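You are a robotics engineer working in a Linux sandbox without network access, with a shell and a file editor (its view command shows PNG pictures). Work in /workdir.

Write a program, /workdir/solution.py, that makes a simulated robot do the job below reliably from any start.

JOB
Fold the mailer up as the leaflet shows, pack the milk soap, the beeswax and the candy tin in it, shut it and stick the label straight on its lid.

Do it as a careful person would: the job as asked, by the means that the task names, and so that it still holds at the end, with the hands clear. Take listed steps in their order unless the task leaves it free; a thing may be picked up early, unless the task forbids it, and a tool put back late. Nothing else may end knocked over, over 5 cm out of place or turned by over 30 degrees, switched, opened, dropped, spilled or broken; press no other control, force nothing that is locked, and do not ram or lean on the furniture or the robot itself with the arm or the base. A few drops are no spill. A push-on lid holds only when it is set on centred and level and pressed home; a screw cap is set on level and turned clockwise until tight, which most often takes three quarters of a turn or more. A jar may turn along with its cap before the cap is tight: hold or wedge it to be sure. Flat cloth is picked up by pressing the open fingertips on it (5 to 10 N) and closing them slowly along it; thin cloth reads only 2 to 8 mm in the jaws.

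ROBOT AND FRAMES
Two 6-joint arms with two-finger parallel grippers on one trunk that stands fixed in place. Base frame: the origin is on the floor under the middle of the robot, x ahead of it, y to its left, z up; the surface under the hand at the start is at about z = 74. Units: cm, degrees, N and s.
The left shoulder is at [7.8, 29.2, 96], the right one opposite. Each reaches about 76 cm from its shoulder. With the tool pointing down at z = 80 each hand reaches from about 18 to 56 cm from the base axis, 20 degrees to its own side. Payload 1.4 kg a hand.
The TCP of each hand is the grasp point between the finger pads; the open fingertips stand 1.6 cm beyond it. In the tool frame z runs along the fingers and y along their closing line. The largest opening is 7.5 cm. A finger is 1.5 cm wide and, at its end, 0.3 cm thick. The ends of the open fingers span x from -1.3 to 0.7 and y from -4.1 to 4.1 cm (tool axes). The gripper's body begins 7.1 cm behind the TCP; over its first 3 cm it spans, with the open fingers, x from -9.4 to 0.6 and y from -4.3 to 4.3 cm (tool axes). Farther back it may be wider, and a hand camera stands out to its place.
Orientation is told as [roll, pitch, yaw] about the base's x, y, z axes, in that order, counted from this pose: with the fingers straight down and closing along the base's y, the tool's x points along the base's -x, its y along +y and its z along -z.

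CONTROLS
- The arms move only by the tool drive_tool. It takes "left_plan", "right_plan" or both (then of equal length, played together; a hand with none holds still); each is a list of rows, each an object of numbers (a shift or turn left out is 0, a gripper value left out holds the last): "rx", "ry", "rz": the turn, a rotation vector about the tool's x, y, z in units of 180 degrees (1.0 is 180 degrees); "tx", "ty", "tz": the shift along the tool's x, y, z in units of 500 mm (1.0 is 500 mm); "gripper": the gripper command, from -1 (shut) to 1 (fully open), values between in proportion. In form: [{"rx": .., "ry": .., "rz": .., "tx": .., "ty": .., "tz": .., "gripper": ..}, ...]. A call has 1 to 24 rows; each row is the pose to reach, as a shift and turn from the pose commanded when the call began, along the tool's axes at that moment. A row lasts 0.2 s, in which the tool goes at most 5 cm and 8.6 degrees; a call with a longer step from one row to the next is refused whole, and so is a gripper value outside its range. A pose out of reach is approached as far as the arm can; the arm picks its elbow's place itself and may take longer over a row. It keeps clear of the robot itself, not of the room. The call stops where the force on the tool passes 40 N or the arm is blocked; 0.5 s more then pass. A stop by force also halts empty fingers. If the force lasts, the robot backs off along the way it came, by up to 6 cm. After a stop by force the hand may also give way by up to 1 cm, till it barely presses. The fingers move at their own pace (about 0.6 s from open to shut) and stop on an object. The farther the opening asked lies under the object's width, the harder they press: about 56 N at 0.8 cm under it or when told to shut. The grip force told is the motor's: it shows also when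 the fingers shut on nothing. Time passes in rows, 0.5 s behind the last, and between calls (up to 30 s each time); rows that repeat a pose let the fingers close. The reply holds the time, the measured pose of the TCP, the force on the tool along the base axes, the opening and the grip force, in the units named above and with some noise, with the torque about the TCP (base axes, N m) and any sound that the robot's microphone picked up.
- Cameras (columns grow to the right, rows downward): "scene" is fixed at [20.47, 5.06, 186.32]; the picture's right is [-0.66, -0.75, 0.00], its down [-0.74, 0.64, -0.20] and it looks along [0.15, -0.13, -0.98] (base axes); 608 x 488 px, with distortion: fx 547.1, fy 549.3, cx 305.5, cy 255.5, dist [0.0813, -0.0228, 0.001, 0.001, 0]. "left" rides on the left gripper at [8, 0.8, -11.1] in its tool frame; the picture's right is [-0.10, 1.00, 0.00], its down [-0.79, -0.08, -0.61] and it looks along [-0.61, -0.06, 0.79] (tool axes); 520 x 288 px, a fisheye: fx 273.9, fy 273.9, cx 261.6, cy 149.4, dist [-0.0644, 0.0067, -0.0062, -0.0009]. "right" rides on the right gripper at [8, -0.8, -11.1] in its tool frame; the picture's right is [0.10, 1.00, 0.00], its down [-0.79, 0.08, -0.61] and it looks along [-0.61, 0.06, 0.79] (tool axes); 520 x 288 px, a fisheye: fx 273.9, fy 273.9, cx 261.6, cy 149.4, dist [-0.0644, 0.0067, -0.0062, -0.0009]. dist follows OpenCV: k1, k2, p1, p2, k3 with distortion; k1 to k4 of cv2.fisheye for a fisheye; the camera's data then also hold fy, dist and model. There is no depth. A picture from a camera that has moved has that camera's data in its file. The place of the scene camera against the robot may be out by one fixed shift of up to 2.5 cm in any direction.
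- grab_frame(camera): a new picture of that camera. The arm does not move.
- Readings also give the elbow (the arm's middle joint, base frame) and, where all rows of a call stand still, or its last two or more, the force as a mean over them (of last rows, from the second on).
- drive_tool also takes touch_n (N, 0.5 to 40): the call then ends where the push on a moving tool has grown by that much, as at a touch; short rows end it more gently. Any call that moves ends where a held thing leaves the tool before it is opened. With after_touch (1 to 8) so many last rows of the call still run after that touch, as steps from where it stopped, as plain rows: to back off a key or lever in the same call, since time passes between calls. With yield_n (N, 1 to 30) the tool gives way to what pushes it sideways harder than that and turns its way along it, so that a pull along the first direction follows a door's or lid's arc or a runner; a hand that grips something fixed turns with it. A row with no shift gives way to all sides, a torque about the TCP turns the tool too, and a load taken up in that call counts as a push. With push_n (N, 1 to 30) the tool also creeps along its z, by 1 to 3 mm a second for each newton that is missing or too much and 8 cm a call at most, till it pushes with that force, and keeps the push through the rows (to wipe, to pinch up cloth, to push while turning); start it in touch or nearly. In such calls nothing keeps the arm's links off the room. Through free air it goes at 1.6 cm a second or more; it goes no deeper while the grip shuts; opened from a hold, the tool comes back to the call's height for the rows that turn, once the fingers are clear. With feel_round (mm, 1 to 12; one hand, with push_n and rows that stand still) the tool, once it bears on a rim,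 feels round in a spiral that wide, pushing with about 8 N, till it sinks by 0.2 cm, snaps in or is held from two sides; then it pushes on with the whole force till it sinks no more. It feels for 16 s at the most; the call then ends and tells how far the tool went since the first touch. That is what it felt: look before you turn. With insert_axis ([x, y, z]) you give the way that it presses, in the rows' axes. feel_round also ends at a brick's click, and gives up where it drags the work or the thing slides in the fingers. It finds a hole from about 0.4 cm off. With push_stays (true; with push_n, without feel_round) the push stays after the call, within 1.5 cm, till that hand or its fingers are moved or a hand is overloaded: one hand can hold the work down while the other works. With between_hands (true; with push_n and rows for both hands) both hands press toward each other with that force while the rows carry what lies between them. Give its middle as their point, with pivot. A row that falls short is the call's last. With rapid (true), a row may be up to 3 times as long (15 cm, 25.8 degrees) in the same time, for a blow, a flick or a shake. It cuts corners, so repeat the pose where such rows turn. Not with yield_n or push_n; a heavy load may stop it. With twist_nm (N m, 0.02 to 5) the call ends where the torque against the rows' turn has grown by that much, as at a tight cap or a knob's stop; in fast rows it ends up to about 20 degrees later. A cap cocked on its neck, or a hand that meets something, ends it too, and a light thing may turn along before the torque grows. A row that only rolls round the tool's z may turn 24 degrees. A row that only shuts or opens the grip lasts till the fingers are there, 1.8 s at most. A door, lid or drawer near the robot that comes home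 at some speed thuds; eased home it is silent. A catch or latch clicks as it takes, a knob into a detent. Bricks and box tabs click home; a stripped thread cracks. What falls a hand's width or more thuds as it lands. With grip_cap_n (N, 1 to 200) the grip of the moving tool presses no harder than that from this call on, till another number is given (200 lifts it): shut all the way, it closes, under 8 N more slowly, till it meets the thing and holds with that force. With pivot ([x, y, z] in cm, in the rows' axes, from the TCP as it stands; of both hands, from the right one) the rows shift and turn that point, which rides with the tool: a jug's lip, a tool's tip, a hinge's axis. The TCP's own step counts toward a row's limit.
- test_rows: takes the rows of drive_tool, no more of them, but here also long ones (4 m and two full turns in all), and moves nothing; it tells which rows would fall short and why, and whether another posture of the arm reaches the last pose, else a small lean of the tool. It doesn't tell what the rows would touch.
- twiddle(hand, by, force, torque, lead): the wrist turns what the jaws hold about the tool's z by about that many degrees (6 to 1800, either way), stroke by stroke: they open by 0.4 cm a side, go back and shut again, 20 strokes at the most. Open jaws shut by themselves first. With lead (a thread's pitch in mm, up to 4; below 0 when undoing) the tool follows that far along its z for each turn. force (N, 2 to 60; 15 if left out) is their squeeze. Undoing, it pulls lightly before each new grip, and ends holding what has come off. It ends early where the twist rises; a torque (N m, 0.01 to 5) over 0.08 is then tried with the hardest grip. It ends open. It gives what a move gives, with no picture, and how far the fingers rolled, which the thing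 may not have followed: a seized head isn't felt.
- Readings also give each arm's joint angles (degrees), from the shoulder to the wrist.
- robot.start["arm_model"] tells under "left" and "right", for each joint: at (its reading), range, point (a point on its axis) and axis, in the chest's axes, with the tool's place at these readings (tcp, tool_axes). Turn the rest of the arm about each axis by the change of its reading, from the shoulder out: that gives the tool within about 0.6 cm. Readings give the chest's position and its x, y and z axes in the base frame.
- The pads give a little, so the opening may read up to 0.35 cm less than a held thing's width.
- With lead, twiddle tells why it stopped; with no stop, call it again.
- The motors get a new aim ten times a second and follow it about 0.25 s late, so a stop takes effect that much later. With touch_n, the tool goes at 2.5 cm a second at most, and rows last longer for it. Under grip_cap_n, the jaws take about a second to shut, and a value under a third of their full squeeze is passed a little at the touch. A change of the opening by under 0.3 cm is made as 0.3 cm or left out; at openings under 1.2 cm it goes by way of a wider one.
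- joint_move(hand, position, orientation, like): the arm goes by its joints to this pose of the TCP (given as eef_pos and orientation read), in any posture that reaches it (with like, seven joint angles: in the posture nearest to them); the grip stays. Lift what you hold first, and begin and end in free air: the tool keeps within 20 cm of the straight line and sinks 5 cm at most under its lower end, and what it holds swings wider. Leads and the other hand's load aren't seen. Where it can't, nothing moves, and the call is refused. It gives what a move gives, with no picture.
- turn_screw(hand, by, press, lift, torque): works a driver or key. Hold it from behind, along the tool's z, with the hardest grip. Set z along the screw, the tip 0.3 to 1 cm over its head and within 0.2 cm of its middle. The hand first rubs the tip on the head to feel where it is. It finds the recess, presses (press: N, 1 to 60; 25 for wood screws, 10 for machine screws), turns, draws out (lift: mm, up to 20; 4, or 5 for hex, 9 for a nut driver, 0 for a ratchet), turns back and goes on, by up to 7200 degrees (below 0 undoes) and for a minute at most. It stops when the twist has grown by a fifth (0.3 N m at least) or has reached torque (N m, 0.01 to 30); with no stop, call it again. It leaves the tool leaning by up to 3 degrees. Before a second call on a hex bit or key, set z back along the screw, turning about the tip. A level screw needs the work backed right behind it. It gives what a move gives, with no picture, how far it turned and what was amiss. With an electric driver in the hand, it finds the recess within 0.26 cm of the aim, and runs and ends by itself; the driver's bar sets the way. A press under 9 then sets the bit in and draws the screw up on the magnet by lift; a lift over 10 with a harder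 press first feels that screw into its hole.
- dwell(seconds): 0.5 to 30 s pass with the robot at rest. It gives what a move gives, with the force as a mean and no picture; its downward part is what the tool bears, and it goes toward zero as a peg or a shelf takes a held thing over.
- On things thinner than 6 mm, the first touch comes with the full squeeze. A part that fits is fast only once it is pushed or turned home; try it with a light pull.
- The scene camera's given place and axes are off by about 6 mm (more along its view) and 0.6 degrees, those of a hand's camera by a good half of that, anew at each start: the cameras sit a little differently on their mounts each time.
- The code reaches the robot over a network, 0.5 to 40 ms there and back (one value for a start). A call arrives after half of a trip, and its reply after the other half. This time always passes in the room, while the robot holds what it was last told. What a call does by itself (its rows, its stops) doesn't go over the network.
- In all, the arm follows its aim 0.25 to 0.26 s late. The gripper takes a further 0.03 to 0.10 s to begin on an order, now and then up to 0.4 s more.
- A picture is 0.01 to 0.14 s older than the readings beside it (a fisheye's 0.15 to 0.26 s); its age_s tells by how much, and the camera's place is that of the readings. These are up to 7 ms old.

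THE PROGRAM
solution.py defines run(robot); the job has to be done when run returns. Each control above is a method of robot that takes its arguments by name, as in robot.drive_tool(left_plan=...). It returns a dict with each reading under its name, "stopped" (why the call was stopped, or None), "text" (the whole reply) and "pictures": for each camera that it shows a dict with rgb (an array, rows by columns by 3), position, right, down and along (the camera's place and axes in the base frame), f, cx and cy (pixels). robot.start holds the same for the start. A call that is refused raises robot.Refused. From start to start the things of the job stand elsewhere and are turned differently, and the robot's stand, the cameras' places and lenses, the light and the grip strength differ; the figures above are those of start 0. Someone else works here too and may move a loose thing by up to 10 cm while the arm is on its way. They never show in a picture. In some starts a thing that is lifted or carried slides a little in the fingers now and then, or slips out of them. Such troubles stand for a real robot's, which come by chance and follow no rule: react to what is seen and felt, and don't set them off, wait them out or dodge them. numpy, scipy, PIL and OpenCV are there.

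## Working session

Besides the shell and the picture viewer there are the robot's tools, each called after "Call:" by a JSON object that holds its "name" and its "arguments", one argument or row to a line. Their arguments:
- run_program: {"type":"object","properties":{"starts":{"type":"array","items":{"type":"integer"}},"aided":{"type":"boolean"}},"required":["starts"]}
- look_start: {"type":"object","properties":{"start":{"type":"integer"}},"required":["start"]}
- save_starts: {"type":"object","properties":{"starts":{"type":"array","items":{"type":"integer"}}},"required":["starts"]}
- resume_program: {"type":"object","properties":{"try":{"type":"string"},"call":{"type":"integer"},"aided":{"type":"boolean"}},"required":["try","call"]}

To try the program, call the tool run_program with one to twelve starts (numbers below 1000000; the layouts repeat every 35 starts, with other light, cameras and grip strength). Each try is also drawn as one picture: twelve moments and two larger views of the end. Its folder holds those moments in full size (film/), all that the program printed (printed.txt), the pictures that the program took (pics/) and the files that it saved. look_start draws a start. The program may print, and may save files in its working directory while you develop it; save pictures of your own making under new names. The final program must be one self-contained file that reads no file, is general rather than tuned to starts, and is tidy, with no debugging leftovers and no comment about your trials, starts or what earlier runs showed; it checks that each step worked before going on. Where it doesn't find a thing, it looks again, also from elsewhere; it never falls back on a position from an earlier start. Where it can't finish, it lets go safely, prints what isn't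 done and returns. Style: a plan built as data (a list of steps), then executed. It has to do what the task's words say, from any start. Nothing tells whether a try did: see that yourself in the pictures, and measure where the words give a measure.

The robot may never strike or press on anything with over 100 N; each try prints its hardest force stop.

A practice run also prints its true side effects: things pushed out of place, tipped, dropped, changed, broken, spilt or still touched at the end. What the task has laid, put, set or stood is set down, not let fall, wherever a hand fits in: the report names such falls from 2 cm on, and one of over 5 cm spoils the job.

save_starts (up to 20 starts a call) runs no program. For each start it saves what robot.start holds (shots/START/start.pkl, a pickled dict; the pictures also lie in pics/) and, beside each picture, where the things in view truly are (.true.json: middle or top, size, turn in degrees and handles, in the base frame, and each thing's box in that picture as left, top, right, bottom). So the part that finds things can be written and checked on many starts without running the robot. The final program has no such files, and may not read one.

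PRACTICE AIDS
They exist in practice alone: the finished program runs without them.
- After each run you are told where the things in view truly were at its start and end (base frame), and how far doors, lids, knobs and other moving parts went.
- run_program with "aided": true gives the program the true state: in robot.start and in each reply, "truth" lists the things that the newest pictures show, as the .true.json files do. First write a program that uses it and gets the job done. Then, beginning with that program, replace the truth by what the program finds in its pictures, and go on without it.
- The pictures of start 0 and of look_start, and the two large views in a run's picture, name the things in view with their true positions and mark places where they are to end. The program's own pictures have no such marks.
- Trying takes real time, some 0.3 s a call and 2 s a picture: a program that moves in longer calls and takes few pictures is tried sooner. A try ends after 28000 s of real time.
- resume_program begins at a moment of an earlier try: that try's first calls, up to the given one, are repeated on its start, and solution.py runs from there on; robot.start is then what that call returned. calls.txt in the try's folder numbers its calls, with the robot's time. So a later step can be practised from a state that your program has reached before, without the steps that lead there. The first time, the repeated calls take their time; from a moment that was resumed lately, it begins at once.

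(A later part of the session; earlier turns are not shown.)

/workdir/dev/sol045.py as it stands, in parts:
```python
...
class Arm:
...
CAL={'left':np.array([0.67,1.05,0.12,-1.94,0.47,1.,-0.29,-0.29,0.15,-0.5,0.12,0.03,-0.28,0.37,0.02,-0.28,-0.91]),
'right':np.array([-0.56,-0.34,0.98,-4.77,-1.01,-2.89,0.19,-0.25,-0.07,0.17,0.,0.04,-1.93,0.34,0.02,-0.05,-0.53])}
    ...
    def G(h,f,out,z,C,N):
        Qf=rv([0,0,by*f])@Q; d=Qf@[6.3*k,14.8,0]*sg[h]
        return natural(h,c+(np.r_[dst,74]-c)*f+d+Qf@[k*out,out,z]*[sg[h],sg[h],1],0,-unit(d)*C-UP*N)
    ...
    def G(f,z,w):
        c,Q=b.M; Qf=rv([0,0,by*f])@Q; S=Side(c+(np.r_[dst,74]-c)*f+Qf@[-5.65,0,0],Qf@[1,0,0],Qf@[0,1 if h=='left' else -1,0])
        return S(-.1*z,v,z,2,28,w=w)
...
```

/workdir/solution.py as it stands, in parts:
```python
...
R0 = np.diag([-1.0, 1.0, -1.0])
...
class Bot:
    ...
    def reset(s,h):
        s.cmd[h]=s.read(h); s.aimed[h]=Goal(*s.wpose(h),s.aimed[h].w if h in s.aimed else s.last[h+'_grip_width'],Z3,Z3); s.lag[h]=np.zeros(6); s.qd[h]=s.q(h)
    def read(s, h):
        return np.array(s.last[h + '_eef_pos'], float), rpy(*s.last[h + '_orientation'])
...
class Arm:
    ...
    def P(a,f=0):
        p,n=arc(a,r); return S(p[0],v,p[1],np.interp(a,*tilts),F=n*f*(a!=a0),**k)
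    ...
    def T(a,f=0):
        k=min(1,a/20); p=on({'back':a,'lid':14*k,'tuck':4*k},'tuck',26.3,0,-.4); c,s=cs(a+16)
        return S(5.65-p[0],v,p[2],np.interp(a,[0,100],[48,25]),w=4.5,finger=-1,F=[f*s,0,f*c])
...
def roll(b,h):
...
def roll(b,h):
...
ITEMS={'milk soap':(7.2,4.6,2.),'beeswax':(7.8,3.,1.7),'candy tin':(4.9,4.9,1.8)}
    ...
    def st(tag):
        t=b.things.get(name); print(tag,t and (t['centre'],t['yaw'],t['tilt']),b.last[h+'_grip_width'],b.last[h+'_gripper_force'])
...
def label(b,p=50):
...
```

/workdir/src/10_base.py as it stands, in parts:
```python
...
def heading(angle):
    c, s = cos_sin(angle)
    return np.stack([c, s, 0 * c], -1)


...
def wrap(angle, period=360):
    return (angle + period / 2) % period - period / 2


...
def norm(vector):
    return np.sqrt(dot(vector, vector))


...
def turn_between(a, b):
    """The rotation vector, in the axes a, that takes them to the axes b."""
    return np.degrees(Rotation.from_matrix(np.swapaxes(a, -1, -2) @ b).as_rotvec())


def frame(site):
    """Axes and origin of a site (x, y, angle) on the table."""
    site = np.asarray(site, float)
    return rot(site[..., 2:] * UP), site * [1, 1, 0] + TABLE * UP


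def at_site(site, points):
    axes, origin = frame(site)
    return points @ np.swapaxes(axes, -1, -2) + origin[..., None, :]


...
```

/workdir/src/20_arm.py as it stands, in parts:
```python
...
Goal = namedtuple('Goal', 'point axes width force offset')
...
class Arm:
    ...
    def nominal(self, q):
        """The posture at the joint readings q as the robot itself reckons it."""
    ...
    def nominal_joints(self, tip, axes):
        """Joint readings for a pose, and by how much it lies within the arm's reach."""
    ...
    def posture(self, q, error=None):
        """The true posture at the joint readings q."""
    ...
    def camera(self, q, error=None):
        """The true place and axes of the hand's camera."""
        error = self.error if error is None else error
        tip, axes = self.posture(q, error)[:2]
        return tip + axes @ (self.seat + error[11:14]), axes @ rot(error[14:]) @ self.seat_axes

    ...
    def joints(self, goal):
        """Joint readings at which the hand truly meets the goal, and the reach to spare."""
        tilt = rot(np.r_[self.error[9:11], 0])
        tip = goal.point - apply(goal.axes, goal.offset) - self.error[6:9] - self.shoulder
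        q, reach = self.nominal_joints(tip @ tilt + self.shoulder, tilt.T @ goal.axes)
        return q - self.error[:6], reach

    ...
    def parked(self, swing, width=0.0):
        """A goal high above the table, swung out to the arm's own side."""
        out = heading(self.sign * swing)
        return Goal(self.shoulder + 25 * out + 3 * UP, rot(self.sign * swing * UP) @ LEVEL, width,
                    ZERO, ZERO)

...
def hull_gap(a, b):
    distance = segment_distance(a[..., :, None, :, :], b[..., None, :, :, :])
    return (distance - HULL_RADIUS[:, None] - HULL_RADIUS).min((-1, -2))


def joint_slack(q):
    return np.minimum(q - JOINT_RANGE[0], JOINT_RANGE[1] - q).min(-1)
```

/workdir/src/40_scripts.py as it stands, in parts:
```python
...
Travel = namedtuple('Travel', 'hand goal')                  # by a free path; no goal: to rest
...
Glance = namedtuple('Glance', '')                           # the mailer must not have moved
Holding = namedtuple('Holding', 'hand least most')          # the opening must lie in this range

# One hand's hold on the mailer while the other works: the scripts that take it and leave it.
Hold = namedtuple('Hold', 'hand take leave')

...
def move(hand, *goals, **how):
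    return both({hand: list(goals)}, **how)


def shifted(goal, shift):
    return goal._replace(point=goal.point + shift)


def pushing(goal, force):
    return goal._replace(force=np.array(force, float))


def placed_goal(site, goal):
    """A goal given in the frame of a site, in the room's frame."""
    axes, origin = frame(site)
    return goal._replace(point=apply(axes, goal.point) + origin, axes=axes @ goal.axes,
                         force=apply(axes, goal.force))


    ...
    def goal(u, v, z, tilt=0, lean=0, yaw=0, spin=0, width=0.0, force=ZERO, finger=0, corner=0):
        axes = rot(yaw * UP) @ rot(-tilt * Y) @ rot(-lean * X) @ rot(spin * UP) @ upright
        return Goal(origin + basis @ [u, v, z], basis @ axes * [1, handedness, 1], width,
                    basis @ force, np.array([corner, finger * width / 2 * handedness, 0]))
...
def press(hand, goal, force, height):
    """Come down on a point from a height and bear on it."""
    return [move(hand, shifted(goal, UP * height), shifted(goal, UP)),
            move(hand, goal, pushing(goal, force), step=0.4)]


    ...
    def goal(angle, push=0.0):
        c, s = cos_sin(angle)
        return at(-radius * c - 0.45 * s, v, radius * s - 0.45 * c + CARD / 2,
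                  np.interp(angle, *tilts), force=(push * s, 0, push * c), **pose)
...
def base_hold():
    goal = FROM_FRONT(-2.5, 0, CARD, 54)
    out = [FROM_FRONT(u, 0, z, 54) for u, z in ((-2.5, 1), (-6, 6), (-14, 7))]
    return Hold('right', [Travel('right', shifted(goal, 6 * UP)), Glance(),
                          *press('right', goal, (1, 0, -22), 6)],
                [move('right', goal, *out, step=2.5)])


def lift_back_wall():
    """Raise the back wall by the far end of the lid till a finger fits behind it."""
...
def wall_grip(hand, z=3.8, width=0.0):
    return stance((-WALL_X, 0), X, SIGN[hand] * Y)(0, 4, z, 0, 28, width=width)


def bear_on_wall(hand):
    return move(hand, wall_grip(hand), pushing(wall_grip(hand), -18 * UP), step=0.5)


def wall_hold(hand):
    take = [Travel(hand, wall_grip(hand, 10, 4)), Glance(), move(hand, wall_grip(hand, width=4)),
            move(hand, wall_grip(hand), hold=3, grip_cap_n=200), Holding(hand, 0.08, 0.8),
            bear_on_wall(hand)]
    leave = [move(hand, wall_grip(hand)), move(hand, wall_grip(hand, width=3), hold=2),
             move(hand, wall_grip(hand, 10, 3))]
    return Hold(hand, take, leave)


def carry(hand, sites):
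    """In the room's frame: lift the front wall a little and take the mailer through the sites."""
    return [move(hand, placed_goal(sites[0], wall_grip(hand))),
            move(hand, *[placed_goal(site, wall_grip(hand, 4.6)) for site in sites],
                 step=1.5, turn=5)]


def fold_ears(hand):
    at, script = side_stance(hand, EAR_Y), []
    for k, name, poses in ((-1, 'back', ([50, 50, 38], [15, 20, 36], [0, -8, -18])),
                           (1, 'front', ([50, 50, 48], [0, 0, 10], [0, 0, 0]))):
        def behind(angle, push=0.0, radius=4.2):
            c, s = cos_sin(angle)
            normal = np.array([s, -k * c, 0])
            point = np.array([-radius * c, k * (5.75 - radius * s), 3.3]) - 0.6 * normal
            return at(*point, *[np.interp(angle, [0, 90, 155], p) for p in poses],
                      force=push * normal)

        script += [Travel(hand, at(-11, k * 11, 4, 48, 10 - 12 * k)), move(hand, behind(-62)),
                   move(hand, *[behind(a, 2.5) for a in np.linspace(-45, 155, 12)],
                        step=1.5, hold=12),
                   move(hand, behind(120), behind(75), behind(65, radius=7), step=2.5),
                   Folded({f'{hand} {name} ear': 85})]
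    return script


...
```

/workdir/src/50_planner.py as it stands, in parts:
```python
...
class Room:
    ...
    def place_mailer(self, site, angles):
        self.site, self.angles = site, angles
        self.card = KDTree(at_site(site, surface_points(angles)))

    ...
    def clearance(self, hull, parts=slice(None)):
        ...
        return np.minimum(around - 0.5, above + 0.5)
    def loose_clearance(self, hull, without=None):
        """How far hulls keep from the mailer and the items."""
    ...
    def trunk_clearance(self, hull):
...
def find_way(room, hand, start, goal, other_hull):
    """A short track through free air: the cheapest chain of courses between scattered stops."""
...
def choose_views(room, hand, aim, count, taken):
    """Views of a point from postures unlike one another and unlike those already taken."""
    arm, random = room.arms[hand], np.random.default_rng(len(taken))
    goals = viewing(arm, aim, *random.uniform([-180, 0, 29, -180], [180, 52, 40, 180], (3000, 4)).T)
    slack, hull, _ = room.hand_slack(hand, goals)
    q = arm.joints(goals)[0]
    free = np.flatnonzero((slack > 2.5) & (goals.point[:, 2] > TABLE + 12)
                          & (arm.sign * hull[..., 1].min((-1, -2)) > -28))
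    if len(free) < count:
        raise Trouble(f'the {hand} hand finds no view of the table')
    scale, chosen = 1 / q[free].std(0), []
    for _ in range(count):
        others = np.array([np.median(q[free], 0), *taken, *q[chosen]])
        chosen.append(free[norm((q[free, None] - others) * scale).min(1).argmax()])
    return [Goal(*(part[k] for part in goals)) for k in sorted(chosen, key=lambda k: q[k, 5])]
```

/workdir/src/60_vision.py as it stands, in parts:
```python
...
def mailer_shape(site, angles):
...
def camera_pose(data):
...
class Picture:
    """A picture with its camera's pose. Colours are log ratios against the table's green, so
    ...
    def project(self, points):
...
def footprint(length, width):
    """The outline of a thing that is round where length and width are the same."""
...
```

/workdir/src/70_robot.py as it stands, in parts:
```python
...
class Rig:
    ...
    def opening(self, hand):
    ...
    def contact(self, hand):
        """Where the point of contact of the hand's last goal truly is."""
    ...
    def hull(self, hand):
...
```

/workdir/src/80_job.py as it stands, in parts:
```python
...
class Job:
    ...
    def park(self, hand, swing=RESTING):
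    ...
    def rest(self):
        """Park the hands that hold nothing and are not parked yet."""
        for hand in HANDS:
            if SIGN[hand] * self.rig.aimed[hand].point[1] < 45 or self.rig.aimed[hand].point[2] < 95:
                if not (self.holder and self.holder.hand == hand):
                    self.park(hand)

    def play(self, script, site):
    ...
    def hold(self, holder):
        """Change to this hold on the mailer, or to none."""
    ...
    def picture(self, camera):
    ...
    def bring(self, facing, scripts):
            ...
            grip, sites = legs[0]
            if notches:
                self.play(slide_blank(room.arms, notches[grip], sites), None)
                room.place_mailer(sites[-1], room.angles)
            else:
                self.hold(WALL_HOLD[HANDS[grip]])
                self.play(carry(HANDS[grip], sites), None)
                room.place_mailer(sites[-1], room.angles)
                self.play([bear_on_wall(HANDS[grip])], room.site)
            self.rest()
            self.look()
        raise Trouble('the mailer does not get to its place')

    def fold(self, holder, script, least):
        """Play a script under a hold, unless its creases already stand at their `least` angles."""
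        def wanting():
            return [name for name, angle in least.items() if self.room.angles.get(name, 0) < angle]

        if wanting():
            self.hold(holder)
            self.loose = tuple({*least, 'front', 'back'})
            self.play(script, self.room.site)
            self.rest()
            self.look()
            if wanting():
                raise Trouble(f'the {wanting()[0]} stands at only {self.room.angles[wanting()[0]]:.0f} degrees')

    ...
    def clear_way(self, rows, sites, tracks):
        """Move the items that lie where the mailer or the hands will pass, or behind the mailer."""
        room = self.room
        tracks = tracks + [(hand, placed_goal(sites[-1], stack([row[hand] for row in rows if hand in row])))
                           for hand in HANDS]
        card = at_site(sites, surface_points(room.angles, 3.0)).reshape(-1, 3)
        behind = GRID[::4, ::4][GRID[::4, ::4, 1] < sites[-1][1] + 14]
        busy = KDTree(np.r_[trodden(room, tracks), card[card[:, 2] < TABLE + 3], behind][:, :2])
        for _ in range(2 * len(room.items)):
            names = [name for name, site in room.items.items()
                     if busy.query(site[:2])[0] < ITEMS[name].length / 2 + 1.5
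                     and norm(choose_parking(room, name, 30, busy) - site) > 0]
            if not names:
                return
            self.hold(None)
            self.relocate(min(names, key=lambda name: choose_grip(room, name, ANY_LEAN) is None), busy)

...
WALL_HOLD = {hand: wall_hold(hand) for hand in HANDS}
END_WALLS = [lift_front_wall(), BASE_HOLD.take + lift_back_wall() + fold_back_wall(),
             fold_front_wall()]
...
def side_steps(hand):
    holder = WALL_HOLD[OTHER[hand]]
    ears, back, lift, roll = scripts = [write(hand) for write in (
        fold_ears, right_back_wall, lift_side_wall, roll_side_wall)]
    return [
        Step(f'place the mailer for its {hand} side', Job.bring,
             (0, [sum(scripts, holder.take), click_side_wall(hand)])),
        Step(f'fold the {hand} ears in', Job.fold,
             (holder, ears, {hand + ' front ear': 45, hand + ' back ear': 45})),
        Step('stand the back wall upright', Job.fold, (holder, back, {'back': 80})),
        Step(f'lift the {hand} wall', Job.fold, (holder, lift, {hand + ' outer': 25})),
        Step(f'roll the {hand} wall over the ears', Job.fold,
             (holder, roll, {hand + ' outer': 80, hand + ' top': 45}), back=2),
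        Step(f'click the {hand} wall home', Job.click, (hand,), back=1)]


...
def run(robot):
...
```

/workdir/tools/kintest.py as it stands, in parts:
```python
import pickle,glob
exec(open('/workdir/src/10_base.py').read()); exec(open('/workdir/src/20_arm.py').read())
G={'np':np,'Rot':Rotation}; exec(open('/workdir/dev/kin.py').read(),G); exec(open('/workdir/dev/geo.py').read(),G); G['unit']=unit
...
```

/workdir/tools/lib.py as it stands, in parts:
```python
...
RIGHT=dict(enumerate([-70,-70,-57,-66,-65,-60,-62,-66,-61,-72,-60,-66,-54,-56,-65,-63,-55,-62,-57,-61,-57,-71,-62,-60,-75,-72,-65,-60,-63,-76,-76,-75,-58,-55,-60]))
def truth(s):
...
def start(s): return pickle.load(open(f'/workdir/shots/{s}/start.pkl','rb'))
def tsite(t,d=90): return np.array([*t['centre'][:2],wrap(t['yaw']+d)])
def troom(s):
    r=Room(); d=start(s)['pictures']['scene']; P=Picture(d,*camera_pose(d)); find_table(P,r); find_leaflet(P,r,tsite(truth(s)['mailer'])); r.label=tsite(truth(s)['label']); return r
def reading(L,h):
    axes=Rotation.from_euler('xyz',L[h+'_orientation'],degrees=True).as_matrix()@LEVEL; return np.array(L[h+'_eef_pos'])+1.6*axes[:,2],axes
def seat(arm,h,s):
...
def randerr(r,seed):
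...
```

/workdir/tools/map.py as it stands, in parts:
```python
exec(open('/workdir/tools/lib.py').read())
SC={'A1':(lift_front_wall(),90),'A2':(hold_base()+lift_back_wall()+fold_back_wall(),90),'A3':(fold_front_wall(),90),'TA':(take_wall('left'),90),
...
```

```bash
cd /workdir && cat > tools/build.py <<'E'
import glob,sys
s=''.join(open(f).read() for f in sorted(glob.glob('/workdir/src/[0-9]*.py'))).rstrip()+'\n'
if len(sys.argv)>1: s+='\n\n'+'\n'.join(sys.argv[2:])+'\n'+open('/workdir/tools/dbg.py').read()
open('/workdir/solution.py','w').write(s); compile(s,'s','exec'); print(len(s.splitlines()),'lines')
E
cat > tools/dry.py <<'E'
# offline run on a fake robot with painted pictures:  dry.py STARTS [-v]
exec(open('/workdir/tools/lib.py').read())
V='-v' in sys.argv
class Fake:
    class Refused(Exception): pass
    def __init__(s,n):
        s.start=start(n); s.L=dict(s.start); s.T=truth(n); s.room=randerr(troom(n),n); s.n=n; s.t=0; s.calls=s.pics=0; s.job=None
        s.items={k:tsite(s.T[k],0) for k in ITEMS}; s.label=tsite(s.T['label']); s.site=tsite(s.T['mailer']); s.w={h:7.5 for h in HANDS}; s.worst={}
        for h in HANDS: seat(s.room.arms[h],h,n)
        s.P={h:(np.array(s.start[h+'_eef_pos']),reading(s.start,h)[1]) for h in HANDS}
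    def q(s,h): p,R=s.P[h]; return s.room.arms[h].nominal_joints(p+1.6*R[:,2],R)
    def reply(s,**k):
        for h,(p,R) in s.P.items():
            s.L[h+'_eef_pos']=list(p); s.L[h+'_orientation']=list(Rotation.from_matrix(R@LEVEL).as_euler('xyz',degrees=True)); c=s.job.carried
            s.L[h+'_grip_width']=max(s.w[h],ITEMS[c].width if c in ITEMS and h=='left' else .22)
        return dict(s.L,text='',stopped=None,time=s.t,heard='click',**k)
    def note(s,k,v):
        if v<0:
            f=sys._getframe(); o=[]
            while f:
                if f.f_code.co_filename.endswith('80_job.py'): o.append(f.f_code.co_name)
                f=f.f_back
            k=(k,'T' if 'travel' in o else 'M'); s.worst[k]=min(s.worst.get(k,0),round(float(v),1))
    def drive_tool(s,**a):
        P0=dict(s.P); n=max(len(a.get(h+'_plan',[])) for h in HANDS); s.calls+=1; s.t+=n*.2+.5; assert 0<n<=24
        for i in range(n):
            H={}
            for h in HANDS:
                if h+'_plan' in a:
                    r=a[h+'_plan'][i]; p0,R0=P0[h]; p=p0+R0@[r['tx'],r['ty'],r['tz']]*50; R=R0@rot(np.array([r['rx'],r['ry'],r['rz']])*180)
                    assert norm(p-s.P[h][0])<5 and norm(turn_between(R,s.P[h][1]))<8.6,'long row'
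                    s.P[h]=p,R; s.w[h]=3.75*(r['gripper']+1)
                q,re=s.q(h); A=s.room.arms[h]; H[h]=A.hull(A.nominal(q),s.w[h])
                if h+'_plan' in a:
                    s.note(h[0]+'joint',joint_slack(q)-.01); s.note(h[0]+'reach',re-.01); s.note('trunk',s.room.trunk_clearance(H[h]))
                    if s.job.room.site is not None and sys._getframe(3).f_code.co_name=='travel':
                        hh=A.hull(A.posture(q),s.w[h]); s.note(h[0]+'loose',s.job.room.loose_clearance(hh)); s.note(h[0]+'room',s.job.room.clearance(hh)+.5)
            s.note('gap',hull_gap(H['left'],H['right'])+.3)
        return s.reply()
    def joint_move(s,hand,position,orientation,like):
        s.P[hand]=np.array(position),Rotation.from_euler('xyz',orientation,degrees=True).as_matrix()@LEVEL; s.t+=1; return s.reply()
    def dwell(s,seconds): s.t+=seconds; return s.reply()
    def grab_frame(s,camera):
        d=dict(s.start['pictures'][camera]); s.pics+=1; j=s.job; r=s.room; P=Picture.__new__(Picture); P.lens=d
        if camera=='scene': P.position,P.axes=camera_pose(d)
        else:
            A=r.arms[camera]; q=s.q(camera)[0]; P.position,P.axes=A.camera(q); p,R=A.camera(q,np.zeros(17)); d.update(position=p,right=R[:,0],down=R[:,1],along=R[:,2])
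        im=np.zeros_like(d['rgb']); im[:]=(170,130,90)
        def paint(pts,c):
            pts=np.concatenate([np.linspace(a,b,12) for a,b in zip(pts,np.roll(pts,-1,0))]); cv2.fillPoly(im,[np.round(P.project(pts)*16).astype(np.int32)],c,cv2.LINE_AA,4)
        def box(site,L,W,z): return at_site(site,np.c_[footprint(L,W),np.full(len(footprint(L,W)),z)])
        for x in np.arange(0,70,10):
            for y in np.arange(0,130,10):
                b=box([r.near+x+5,RIGHT[s.n]+y+5,0],10.3,10.4,0)
                if (((b-P.position)@P.axes)[:,2]>-2).all(): paint(b,(105,138,120))
        l=r.leaflet; paint(np.array([[l[0]+l[2]*y+z*.58,l[1]+y,74+z] for y,z in ((-21,0),(21,0),(21,26),(-21,26))]),(240,240,235))
        for z in np.arange(0,7.6,1.5): paint(box(s.label+np.r_[heading(s.label[2])[:2]*3.8,0],12,12.01,z),(50,52,60))
        if not s.peeled: paint(box(s.label,9,6,7.5),(240,240,245))
        site,ang=(s.site,{}) if j.room.site is None else (s.site,s.ang)
        for pts in np.split(mailer_shape(site,ang).points+UP*.1,RIM_SPLITS): cv2.fillPoly(im,[np.round(P.project(pts)*16).astype(np.int32)],(215,165,105),cv2.LINE_AA,4)
        for k,t in s.items.items():
            for z in (0,1,ITEMS[k].height): paint(box(t,*ITEMS[k][:2],z),{'m':(165,215,185),'b':(235,200,60),'c':(215,70,60)}[k[0]])
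        d['rgb']=im; return s.reply(pictures={camera:d})
    peeled=False; ang={}
_Job=Job
class Job(_Job):
    def __init__(s,robot):
        super().__init__(robot); robot.job=s; s.F=robot; pm=s.room.place_mailer
        def hook(site,angles):
            fn=sys._getframe(1).f_code.co_name
            if fn=='bring': robot.site=site; V and print('    at',site)
            if fn=='play': robot.ang={**robot.ang,**{k:v for k,v in angles.items() if s.room.angles.get(k)!=v}}
            pm(site,angles)
        s.room.place_mailer=hook
    def take(s,name,site,lean): super().take(name,site,lean); del s.F.items[name]; V and print('    take',name,site,lean)
    def play(s,script,site):
        super().play(script,site)
        if sys._getframe(1).f_code.co_name=='relocate':
            name=sys._getframe(1).f_locals['name']; s.F.items[name]=site if s.carried else site-np.r_[10*heading(site[2])[:2],0]; V and print('    moved' if s.carried else '    raked',name,s.F.items[name]); s.F.moved+=name[0] if s.carried else name[0].upper()
def wrapstep(st):
    def act(job,*a):
        F=job.F; t,c=F.t,time.process_time(); F.worst={}
        try: st.action(job,*a)
        finally:
            if V or any(v<-.5 for v in F.worst.values()): print(' %-42s %4.0fs cpu %4.1f'%(st.name,F.t-t,time.process_time()-c),' '.join('%s/%s %.1f'%(*k,v) for k,v in F.worst.items()))
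        if st.action is _Job.bring: F.sites.append(str(F.site.round().astype(int)))
    return st._replace(action=act)
PLAN=[wrapstep(p) for p in PLAN]
for n in eval(sys.argv[1]):
    F=Fake(n); F.sites=[]; F.moved=''; c=time.process_time(); run(F); print('== %d sim %.0fs cpu %.0fs calls %d pics %d'%(n,F.t,time.process_time()-c,F.calls,F.pics),*F.sites,F.moved,flush=True)
E
export OMP_NUM_THREADS=1; timeout 550 python3 tools/dry.py [28] -v 2>&1 | tail -60
```

```text
 find the blank, the items and the label      10s cpu  2.4 
 calibrate the arms                           61s cpu  2.7 lroom/T -0.9
    take milk soap [ 42.  24. -20.] 30
    moved milk soap [42.5  60.   39.42]
    take beeswax [56.45 21.55  0.  ] 30
    moved beeswax [56.5  60.   30.71]
    at [38.  6. 90.]
 turn the blank across the table              71s cpu  9.0 lroom/T -1.8 ljoint/T 0.0
 calibrate the arms again                     67s cpu  2.8 ljoint/T 0.0
 lift the front wall                          43s cpu  0.5 
 lift the back wall                           31s cpu  0.4 
 fold the back wall up                        23s cpu  0.2 
 fold the front wall up                       45s cpu  3.1 
    at [40. 12.  6.]
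 place the mailer for its right side          19s cpu  3.2 trunk/M -2.7
 fold the right ears in                       28s cpu  0.4 
 stand the back wall upright                   0s cpu  0.0 
 lift the right wall                          24s cpu  0.3 
 roll the right wall over the ears            26s cpu  0.3 
 click the right wall home                    28s cpu  0.5 
    at [44.  6.  0.]
 place the mailer for its left side           14s cpu  1.7 
 fold the left ears in                        45s cpu  0.6 
 stand the back wall upright                   0s cpu  0.0 
 lift the left wall                           22s cpu  0.3 
 roll the left wall over the ears             24s cpu  0.3 
 click the left wall home                     26s cpu  0.5 
    at [44.  0.  0.]
 place the box for closing                    14s cpu  1.9 
    take milk soap [42. 59. 41.] 30
 pack the milk soap                           38s cpu  2.2 ljoint/T 0.0 lroom/T -1.9
    take beeswax [56.2 59.4 31. ] 30
 pack the beeswax                             32s cpu  1.7 lroom/T -1.8
    take candy tin [58.9 36.5 11. ] 30
 pack the candy tin                           27s cpu  1.6 lroom/T -1.8
 shut the lid with its wings and flap inside   90s cpu  2.6 lroom/T -1.8 ljoint/T 0.0
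 stick the label on the lid                   45s cpu  1.7 rroom/T -1.8
 press the label down                         40s cpu  0.4 
The mailer is folded, packed, shut and labelled.
== 28 sim 892s cpu 41s calls 358 pics 72 [38  6 90] [40 12  6] [44  6  0] [44  0  0] mb
```

```bash
cd /workdir && python3 - <<'E'
p='src/40_scripts.py'; s=open(p).read()
s=s.replace("""the scripts that take it and leave it.
Hold = namedtuple('Hold', 'hand take leave')""","""the scripts to take it, to bear down on
# it and to leave it.
Hold = namedtuple('Hold', 'hand take bear leave')""")
s=s.replace("""    return Hold('right', [Travel('right', shifted(goal, 6 * UP)), Glance(),
                          *press('right', goal, (1, 0, -22), 6)],
                [move('right', goal, *out, step=2.5)])""","""    return Hold('right', [Travel('right', shifted(goal, 6 * UP)), Glance()],
                press('right', goal, (1, 0, -22), 6), [move('right', goal, *out, step=2.5)])""")
a=s.index("def bear_on_wall(hand):"); b=s.index("def fold_ears(hand):")
s=s[:a]+'''def wall_hold(hand):
    grip = wall_grip(hand)
    take = [Travel(hand, wall_grip(hand, 10, 4)), Glance(), move(hand, wall_grip(hand, width=4)),
            move(hand, grip, hold=3, grip_cap_n=200), Holding(hand, 0.08, 0.8)]
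    leave = [move(hand, grip), move(hand, wall_grip(hand, width=3), hold=2),
             move(hand, wall_grip(hand, 10, 3))]
    return Hold(hand, take, [move(hand, grip, pushing(grip, -18 * UP), step=0.5)], leave)


def carry(hand, sites):
    """In the room's frame: lift the front wall a little and take the mailer through the sites."""
    first, last = (placed_goal(site, wall_grip(hand)) for site in (sites[0], sites[-1]))
    lifted = [placed_goal(site, wall_grip(hand, 4.6)) for site in sites]
    return [move(hand, first, *lifted, last, step=1.5, turn=5)]


'''+s[b:]
open(p,'w').write(s)
p='src/20_arm.py'; s=open(p).read()
s=s.replace("self.shoulder + 25 * out","self.shoulder + 22 * out")
open(p,'w').write(s)
p='src/80_job.py'; s=open(p).read()
s=s.replace('''        """Park the hands that hold nothing and are not parked yet."""
        for hand in HANDS:
            if SIGN[hand] * self.rig.aimed[hand].point[1] < 45 or self.rig.aimed[hand].point[2] < 95:
                if not (self.holder and self.holder.hand == hand):
                    self.park(hand)
''','''        for hand in HANDS:
            if not (self.holder and self.holder.hand == hand):
                self.park(hand)
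''')
s=s.replace("""                self.play([bear_on_wall(HANDS[grip])], room.site)
""","")
s=s.replace("""            self.hold(holder)
            self.loose =""","""            self.hold(holder)
            if holder and not self.rig.aimed[holder.hand].force.any():
                self.play(holder.bear, self.room.site)
            self.loose =""")
s=s.replace("BASE_HOLD.take + lift_back_wall()","BASE_HOLD.bear + lift_back_wall()").replace("sum(scripts, holder.take)","sum(scripts, holder.take + holder.bear)")
open(p,'w').write(s)
p='src/50_planner.py'; s=open(p).read()
s=s.replace('''        others = np.array([np.median(q[free], 0), *taken, *q[chosen]])
        chosen.append(free[norm((q[free, None] - others) * scale).min(1).argmax()])
    return [Goal(*(part[k] for part in goals)) for k in sorted(chosen, key=lambda k: q[k, 5])]
''','''        others = np.array([arm.joints(arm.parked(0))[0], *taken, *q[chosen]])
        novelty = norm((q[free, None] - others) * scale).min(1)
        detour = abs(q[free] - (q[chosen[-1]] if chosen else others[0])).max(1)
        chosen.append(free[np.argmax(novelty - np.maximum(detour - 70, 0) / 20)])
    return [Goal(*(part[k] for part in goals)) for k in chosen]
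''')
open(p,'w').write(s)
E
cat > /tmp/c.py <<'E'
exec(open('/workdir/tools/lib.py').read())
for s in (28,1,19):
  r=troom(s); r.place_mailer(tsite(truth(s)['mailer']),{})
  for h in HANDS:
    A=r.arms[h]; seat(A,h,s); G=choose_views(r,h,at_site(r.site,5*X[None])[0],4,[]); q=[A.joints(g)[0] for g in G]
    G+=choose_views(r,h,np.array([40,8,74.]),5,q); q=np.array([A.joints(g)[0] for g in G]); o=r.arms[OTHER[h]]; oh=o.hull(o.posture(o.joints(o.parked(45))[0]),7.5)
    P=[A.parked(45)]+G[:4]+[A.parked(45)]+G[4:]+[A.parked(45)]; print(h,[len(find_way(r,h,a,b,oh)) for a,b in zip(P,P[1:])])
    if s==28: print(q.round())
E
export OMP_NUM_THREADS=1; python3 /tmp/c.py
```

```text
left [16, 11, 10, 11, 15, 11, 8, 10, 10, 12, 15]
[[  64.   59.   53.   78.  130.  -59.]
 [  68.   17.  128.   10.  136.  -97.]
 [  23.   37.   76.   60.   70.  -97.]
 [  32.   -9.  152.   -9.   86. -104.]
 [ -31.   25.  145.   28.   16.   67.]
 [ -26.   53.   97.   79.   23.   65.]
 [  42.   -9.  129.   37.   93.   74.]
 [ -11.   19.  161.  -32.   30.  103.]
 [   8.   24.  104.   48.   56.  104.]]
right [16, 11, 8, 9, 12, 11, 9, 10, 11, 8, 16]
[[  64.   57.   63.   76.  134.  -52.]
 [  65.   18.  134.    3.  137.  -89.]
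 [  52.   17.   92.   58.  117. -100.]
 [  36.  -17.  148.   11.   97.  -74.]
 [  10.   55.   75.   70.   28.   25.]
 [  19.   23.  123.   10.   40.   64.]
 [  13.   31.  155.  -58.   32.  106.]
 [  63.    7.  132.    3.  106.  108.]
 [  44.   31.   78.   54.   79.  109.]]
left [12, 10, 11, 11, 14, 16, 8, 11, 6, 10, 8]
right [13, 8, 10, 11, 14, 16, 7, 10, 5, 9, 14]
left [16, 11, 10, 10, 15, 11, 8, 10, 10, 12, 15]
right [16, 12, 11, 8, 14, 11, 10, 10, 10, 12, 20]
```

```bash
cd /workdir && cat > tools/dbg.py <<'E'
import pickle, time, sys, traceback
np.set_printoptions(precision=1, suppress=True, linewidth=200)
_G = globals(); STOP = _G.get('STOP', 99); TRIES = _G.get('TR', TRIES); FROM = _G.get('FROM')
TN = {'front wall': 'front', 'back wall': 'back', 'lid': 'lid', 'tuck flap': 'tuck'}
for _s in HANDS:
    for _a, _b in (('front ear', 'front ear'), ('back ear', 'back ear'), ('outer wall', 'outer'), ('wall top', 'top'), ('inner wall', 'inner'), ('lid wing', 'wing')): TN[_s + ' ' + _a] = _s + ' ' + _b
short = lambda k: k[0].upper() + ''.join(w[0] for w in k.split()[1:]) if ' ' in k else k
class D: things = {}; ang = {}; calls = 0; log = []; trace = []; job = None; pic = None; states = {}
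def tr(*a): D.trace.append('%4.0f #%d ' % (D.job.rig.reply['time'], D.calls) + ' '.join(map(str, a)))
def pr(*a): tr(*a); print(D.trace[-1])
def tsite(n, d=90):
    t = D.things.get(n); return np.array([*t['centre'][:2], wrap(t['yaw'] + d)]) if t else np.zeros(3)
def angs(a): return ' '.join('%s %.0f' % (short(k), v) for k, v in sorted(a.items()) if abs(v) > 2.5)
def state(): return 'M%s t%s %s' % (tsite('mailer'), D.things.get('mailer', {}).get('tilt'), angs(D.ang)) if D.things else ''
def thing(n):
    t = D.things.get(n)
    if not t: return ''
    m = tsite('mailer'); return '%s inM %s yaw %.0f tilt %s' % (n, (np.array(t['centre']) - frame(m)[1]) @ frame(m)[0], wrap(t['yaw'] + 90 * (n == 'label') - m[2], 180), t['tilt'])
class Spy:
    def __init__(s, r): s.r = r; s.start = r.start; s.Refused = r.Refused
    def __getattr__(s, n):
        def f(**a):
            rep = getattr(s.r, n)(**a); D.calls += 1
            for t in rep.get('truth', []):
                D.things[t['name']] = t
                if 'now' in t and t['name'][7:] in TN: D.ang[TN[t['name'][7:]]] = t['now']
            if rep.get('heard'): tr('HEARD', rep['heard'])
            if n == 'grab_frame': D.pic = (D.calls, a['camera'], {k: v for k, v in rep['pictures'][a['camera']].items() if k != 'rgb'})
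            return rep
        return f
def snapshot(j):
    r, g = j.room, j.rig; plain = lambda x: tuple(x)
    return dict(room={k: getattr(r, k) for k in ('near', 'right', 'left', 'leaflet', 'label', 'items', 'site', 'angles')}, arms={h: (a.error, a.seat, a.seat_axes) for h, a in r.arms.items()},
                rig=dict(scene_pose=g.scene_pose, sent=g.sent, lag=g.lag, heard=g.heard), aimed={h: tuple(x) for h, x in g.aimed.items()},
                job={k: v for k, v in vars(j).items() if k not in ('room', 'rig', 'holder', 'sights')}, sights={h: [tuple(x) for x in v] for h, v in j.sights.items()},
                holder=j.holder and ('base' if j.holder is BASE_HOLD else j.holder.hand), calls=D.calls)
def note(kind, **k):
    D.log.append(pickle.loads(pickle.dumps(dict(kind=kind, pic=D.pic, things=D.things, ang=D.ang, state={a: b for a, b in snapshot(D.job).items() if a != 'sights'}, **k))))
def save():
    open('trace.txt', 'w').write('\n'.join(D.trace) + '\n'); pickle.dump((D.log, D.states), open('log.pkl', 'wb'))
_move = Rig.move
def _m(s, entry, site=None):
    try: _move(s, entry, site)
    finally:
        Q = frame(D.job.room.site)[0]; o = []
        for h in entry.goals: o.append('%s %s err%s F%s w%s' % (h[0], (s.aimed[h].point - frame(D.job.room.site)[1]) @ Q, (s.contact(h) - s.aimed[h].point) @ Q, (np.array(s.reply[h + '_contact_force']) @ Q).round().astype(int), s.opening(h)))
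        tr('  ', *o, '|', state(), thing(D.job.carried))
Rig.move = _m
_Job = Job
class Job(_Job):
    def __init__(s, robot):
        if FROM: robot.start = {**robot.start, 'pictures': {c: dict(position=[0, 0, 0], right=X, down=Y, along=UP) for c in ('scene', *HANDS)}}
        super().__init__(robot); D.job = s
        if FROM:
            S = FROM[1]; vars(s.room).update(S['room']); s.room.place_mailer(s.room.site, s.room.angles); vars(s.rig).update(S['rig']); vars(s).update(S['job']); D.calls = S['calls']
            for h, a in s.room.arms.items(): a.error, a.seat, a.seat_axes = S['arms'][h]; s.rig.aimed[h] = Goal(*S['aimed'][h]); s.sights[h] = [Sight(*x) for x in S['sights'][h]]
            s.holder = {None: None, 'base': BASE_HOLD, **WALL_HOLD}[S['holder']]
    def travel(s, hand, goal):
        n = D.calls; super().travel(hand, goal)
        if D.calls > n: tr('   travel', hand[0], goal.point, '|', state())
    def look(s, *a, **k):
        before = s.room.site, s.room.angles
        try: super().look(*a, **k)
        finally: note('look', before=before); tr(' LOOK', s.room.site, angs({k: s.room.angles.get(k, 0) for k in s.loose}), '| d', np.r_[s.room.site[:2] - tsite('mailer')[:2], wrap(s.room.site[2] - tsite('mailer')[2])], state())
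    def glance(s):
        try: super().glance()
        finally: note('glance')
    def sighted(s, picture, name):
        r = super().sighted(picture, name); note('sighted', name=name, found=r, pose=(picture.position, picture.axes))
        t = tsite(name, 90 * (name == 'label')); tr(' SEEN', name, D.pic[1], r, '' if r is None else 'd %s' % np.r_[r[:2] - t[:2], wrap(r[2] - t[2], 180)]); return r
    def back_off(s):
        pr('TROUBLE', sys.exc_info()[1], '|', state()); s.rig.robot.grab_frame(camera='scene'); super().back_off()
_cal = calibrate
def calibrate(arm, sights):
    n = _cal(arm, sights); tr(' CAL', n, len(sights), arm.error); return n
_cs = choose_site
def choose_site(*a):
    r = _cs(*a); tr(' SITE', r[0], round(r[1], 2)); return r
def _wrap(i, st):
    def act(job, *a):
        D.states[i, D.calls] = pickle.dumps(snapshot(job)); tr('STEP', i, st.name); save(); st.action(job, *a)
    return st._replace(action=act)
PLAN = [_wrap(i, p) for i, p in enumerate(PLAN)][FROM[0] if FROM else 0:STOP]
_run = run
def run(robot):
    try: _run(Spy(robot))
    except Exception: print(traceback.format_exc()[-900:]); tr(traceback.format_exc())
    finally: pr('END', state(), *[thing(n) for n in (*ITEMS, 'label') if STOP > 24]); save()
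E
python3 tools/build.py "STOP=1; TR=1"
```

```text
2243 lines
```

Call:
{"name": "run_program", "arguments": {
  "starts": [0,1,2,3,4,5,6,7,8,9,10,11],
  "aided": true
}}

```text
start 0: the program ran to its end; ended at 451 s after 206 calls; force stops 0; side effects: none; picture: runs/046_start0/film.png
truly, at the start (base frame, cm): mailer middle [33.0, 0.0, 74.1], turned -77.0 degrees; milk soap middle [46.2, 25.9, 75.0], turned 151.0 degrees; mailer inside top [33.3, 0.1, 74.3], turned -77.0 degrees; beeswax middle [61.9, 18.4, 74.8], turned 33.0 degrees; candy tin middle [34.1, 38.8, 74.9], turned -42.0 degrees; label middle [40.0, -45.0, 81.5], turned -114.0 degrees; mailer front wall middle [24.3, -2.0, 74.1], turned to 0.0 degrees (shut 90.0, open 0.0); mailer right front ear middle [27.0, -13.2, 74.1], turned to -0.0 degrees (shut 90.0, open 0.0); mailer right outer wall middle [35.8, -12.2, 74.1], turned to -0.0 degrees (shut 90.0, open 0.0); mailer right wall top middle [36.6, -15.7, 74.1], turned to 0.0 degrees (shut 90.0, open 0.0); mailer left front ear middle [21.8, 9.2, 74.1], turned to -0.0 degrees (shut 90.0, open 0.0); mailer left inner wall middle [28.5, 19.2, 74.1], turned to 0.0 degrees (shut 90.0, open 0.0); mailer left wall top middle [29.3, 15.8, 74.1], turned to 0.0 degrees (shut 90.0, open 0.0); mailer left outer wall middle [30.1, 12.3, 74.1], turned to -0.0 degrees (shut 90.0, open 0.0); mailer back wall middle [41.6, 2.0, 74.1], turned to -0.0 degrees (shut 90.0, open 0.0); mailer right inner wall middle [37.4, -19.2, 74.1], turned to 0.0 degrees (shut 90.0, open 0.0)
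truly, at the end (base frame, cm): mailer middle [33.0, 0.0, 74.1], turned -77.0 degrees; milk soap middle [44.9, 49.9, 75.0], turned -154.0 degrees; mailer inside top [33.3, 0.1, 74.3], turned -77.0 degrees; beeswax middle [58.5, 50.3, 74.8], turned 20.0 degrees; candy tin middle [32.9, 49.4, 74.9], turned -47.0 degrees; label middle [40.0, -45.0, 81.5], turned -114.0 degrees; label feeder middle [43.5, -46.5, 77.7], turned -114.0 degrees; mailer left inner wall middle [28.5, 19.2, 74.1], turned to 0.0 degrees (shut 90.0, open 0.0); mailer right inner wall middle [37.4, -19.2, 74.1], turned to 0.0 degrees (shut 90.0, open 0.0); mailer left wall top middle [29.3, 15.8, 74.1], turned to 0.0 degrees (shut 90.0, open 0.0); mailer right front ear middle [27.0, -13.2, 74.1], turned to -0.0 degrees (shut 90.0, open 0.0); mailer right wall top middle [36.6, -15.7, 74.1], turned to 0.0 degrees (shut 90.0, open 0.0); mailer left outer wall middle [30.1, 12.3, 74.1], turned to -0.0 degrees (shut 90.0, open 0.0)
truly, parts that move: mailer front wall turns from 90 (shut) to 0 (open) degrees: 0 at the start, 0 to 0 on the way, 0 at the end; mailer right front ear turns from 90 (shut) to 0 (open) degrees: -0 at the start, -0 to -0 on the way, -0 at the end; mailer right outer wall turns from 90 (shut) to 0 (open) degrees: -0 at the start, -0 to -0 on the way, -0 at the end; mailer right wall top turns from 90 (shut) to 0 (open) degrees: 0 at the start, 0 to 0 on the way, 0 at the end; mailer left front ear turns from 90 (shut) to 0 (open) degrees: -0 at the start, -0 to -0 on the way, -0 at the end; mailer left inner wall turns from 90 (shut) to 0 (open) degrees: 0 at the start, 0 to 0 on the way, 0 at the end; mailer left wall top turns from 90 (shut) to 0 (open) degrees: 0 at the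 start, 0 to 0 on the way, 0 at the end; mailer left outer wall turns from 90 (shut) to 0 (open) degrees: -0 at the start, -0 to -0 on the way, -0 at the end
grees)
Trouble in "turn the blank across the table": right hand out of reach, approached as far as the arm can: row 16 (row 16: the arm would meet the other arm; short by 3.6 cm and 3.0 degrees)
 324 #151 TROUBLE right hand out of reach, approached as far as the arm can: row 16 (row 16: the arm would meet the other arm; short by 3.6 cm and 3.0 degrees) | M[33.  0. 13.] t0 
Backing off the left hand: left hand out of reach, approached as far as the arm can: row 4 (row 4: the arm would meet the other arm; short by 0.4 cm and 0.0 degrees)
Trouble in "turn the blank across the table": right hand out of reach, approached as far as the arm can: row 15 (row 15: the arm would meet the other arm; short by 1.0 cm and 2.0 degrees)
 381 #175 TROUBLE right hand out of reach, approached as far as the arm can: row 15 (row 15: the arm would meet the other arm; short by 1.0 cm and 2.0 degrees) | M[33.  0. 13.] t0 
Backing off the left hand: left hand out of reach, approached as far as the arm can: row 4 (row 4: the arm would meet the other arm; short by 1.1 cm and 0.0 degrees)
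Trouble in "turn the blank across the table": right hand out of reach, approached as far as the arm can: row 15 (row 15: the arm would meet the other arm; short by 0.5 cm and 1.0 degrees)
 437 #199 TROUBLE right hand out of reach, approached as far as the arm can: row 15 (row 15: the arm would meet the other arm; short by 0.5 cm and 1.0 degrees) | M[33.  0. 13.] t0 
Backing off the left hand: left hand out of reach, approached as far as the arm can: row 5 (row 5: the arm would meet the other arm; short by 1.7 cm and 0.0 degrees)
Not done: turn the blank across the table; calibrate the arms again; lift the front wall; lift the back wall; fold the back wall up; fold the front wall up; place the mailer for its right side; fold the right ears in; stand the back wall upright; lift the right wall; roll the right wall over the ears; click the right wall home; place the mailer for its left side; fold the left ears in; stand the back wall upright; lift the left wall; roll the left wall over the ears; click the left wall home; place the box for closing; pack the milk soap; pack the beeswax; pack the candy tin; shut the lid with its wings and flap inside; stick the label on the lid; press the label down
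 451 #206 END M[33.  0. 13.] t0  milk soap inM [22.8 45.9  1. ] yaw 13 tilt 0 beeswax inM [36.2 43.3  0.8] yaw 7 tilt 0 candy tin inM [11.  48.2  0.9] yaw -60 tilt 0 label inM [ -3.3 -45.4   7.5] yaw -37 tilt 0

start 1: the program ran to its end; ended at 410 s after 228 calls; force stops 0; side effects: none; picture: runs/046_start1/film.png
truly, at the start (base frame, cm): mailer middle [25.2, -2.1, 74.1], turned -76.0 degrees; milk soap middle [49.1, 21.9, 75.0], turned 170.0 degrees; mailer inside top [25.6, -2.0, 74.3], turned -76.0 degrees; beeswax middle [30.3, 29.2, 74.8], turned -46.0 degrees; candy tin middle [56.0, 32.4, 74.9], turned 59.0 degrees; label middle [39.0, -42.4, 81.5], turned -92.0 degrees; mailer right outer wall middle [28.2, -14.3, 74.1], turned to -0.0 degrees (shut 90.0, open 0.0); mailer back wall middle [33.8, 0.0, 74.1], turned to -0.0 degrees (shut 90.0, open 0.0); mailer front wall middle [16.6, -4.2, 74.1], turned to -0.0 degrees (shut 90.0, open 0.0); mailer right back ear middle [36.5, -11.2, 74.1], turned to 0.0 degrees (shut 90.0, open 0.0); mailer right wall top middle [29.1, -17.8, 74.1], turned to 0.0 degrees (shut 90.0, open 0.0); mailer right front ear middle [19.4, -15.4, 74.1], turned to -0.0 degrees (shut 90.0, open 0.0); mailer right inner wall middle [29.9, -21.2, 74.1], turned to 0.0 degrees (shut 90.0, open 0.0); mailer left outer wall middle [22.2, 10.1, 74.1], turned to -0.0 degrees (shut 90.0, open 0.0); mailer right lid wing middle [44.9, -8.2, 74.1], turned to 0.0 degrees (shut 90.0, open 0.0); mailer lid middle [42.3, 2.1, 74.1], turned to -0.0 degrees (shut 90.0, open 0.0)
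truly, at the end (base frame, cm): mailer middle [25.1, -2.2, 74.1], turned -76.0 degrees; milk soap middle [49.8, 51.8, 75.0], turned -153.0 degrees; mailer inside top [25.5, -2.2, 74.3], turned -76.0 degrees; candy tin middle [55.2, 41.5, 74.9], turned 69.0 degrees; label middle [39.0, -42.4, 81.5], turned -92.0 degrees; label feeder middle [42.8, -42.5, 77.7], turned -92.0 degrees; mailer right inner wall middle [30.0, -21.4, 74.2], turned to 0.0 degrees (shut 90.0, open 0.0); mailer right wall top middle [29.1, -17.9, 74.2], turned to 0.0 degrees (shut 90.0, open 0.0); mailer left inner wall middle [20.3, 16.9, 74.2], turned to 0.0 degrees (shut 90.0, open 0.0); mailer right front ear middle [19.5, -15.5, 74.2], turned to 0.0 degrees (shut 90.0, open 0.0); mailer right outer wall middle [28.2, -14.5, 74.2], turned to 0.0 degrees (shut 90.0, open 0.0); mailer left wall top middle [21.2, 13.4, 74.2], turned to 0.0 degrees (shut 90.0, open 0.0); mailer left back ear middle [30.8, 11.1, 74.1], turned to 0.0 degrees (shut 90.0, open 0.0); mailer left outer wall middle [22.0, 10.0, 74.2], turned to 0.0 degrees (shut 90.0, open 0.0)
truly, parts that move: mailer right outer wall turns from 90 (shut) to 0 (open) degrees: -0 at the start, -0 to -0 on the way, 0 at the end; mailer back wall turns from 90 (shut) to 0 (open) degrees: -0 at the start, -0 to -0 on the way, -0 at the end; mailer front wall turns from 90 (shut) to 0 (open) degrees: -0 at the start, -0 to -0 on the way, 0 at the end; mailer right back ear turns from 90 (shut) to 0 (open) degrees: 0 at the start, 0 to 0 on the way, 0 at the end; mailer right wall top turns from 90 (shut) to 0 (open) degrees: 0 at the start, 0 to 0 on the way, 0 at the end; mailer right front ear turns from 90 (shut) to 0 (open) degrees: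 -0 at the start, -0 to -0 on the way, 0 at the end; mailer right inner wall turns from 90 (shut) to 0 (open) degrees: 0 at the start, 0 to 0 on the way, 0 at the end; mailer left outer wall turns from 90 (shut) to 0 (open) degrees: -0 at the start, -0 to -0 on the way, 0 at the end
 can: row 5 (row 5: the arm would meet the robot's body; short by 1.3 cm and 1.0 degrees) | M[25.2 -2.1 14. ] t0 
Trouble in "turn the blank across the table": right hand out of reach, approached as far as the arm can: row 5 (row 5: the arm would meet the robot's body; short by 1.3 cm and 1.0 degrees)
 173 #93 TROUBLE right hand out of reach, approached as far as the arm can: row 5 (row 5: the arm would meet the robot's body; short by 1.3 cm and 1.0 degrees) | M[25.2 -2.1 14. ] t0 
Trouble in "turn the blank across the table": right hand out of reach, approached as far as the arm can: row 5 (row 5: the arm would meet the robot's body; short by 1.1 cm and 1.0 degrees)
 202 #109 TROUBLE right hand out of reach, approached as far as the arm can: row 5 (row 5: the arm would meet the robot's body; short by 1.1 cm and 1.0 degrees) | M[25.2 -2.1 14. ] t0 
Trouble in "turn the blank across the table": right hand out of reach, approached as far as the arm can: row 5 (row 5: the arm would meet the robot's body; short by 1.4 cm and 2.0 degrees)
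 231 #125 TROUBLE right hand out of reach, approached as far as the arm can: row 5 (row 5: the arm would meet the robot's body; short by 1.4 cm and 2.0 degrees) | M[25.2 -2.1 14. ] t0 
Trouble in "turn the blank across the table": right hand out of reach, approached as far as the arm can: row 5 (row 5: the arm would meet the robot's body; short by 1.3 cm and 1.0 degrees)
 396 #219 TROUBLE right hand out of reach, approached as far as the arm can: row 5 (row 5: the arm would meet the robot's body; short by 1.3 cm and 1.0 degrees) | M[25.1 -2.2 14. ] t0 
Not done: turn the blank across the table; calibrate the arms again; lift the front wall; lift the back wall; fold the back wall up; fold the front wall up; place the mailer for its right side; fold the right ears in; stand the back wall upright; lift the right wall; roll the right wall over the ears; click the right wall home; place the mailer for its left side; fold the left ears in; stand the back wall upright; lift the left wall; roll the left wall over the ears; click the left wall home; place the box for closing; pack the milk soap; pack the beeswax; pack the candy tin; shut the lid with its wings and flap inside; stick the label on the lid; press the label down
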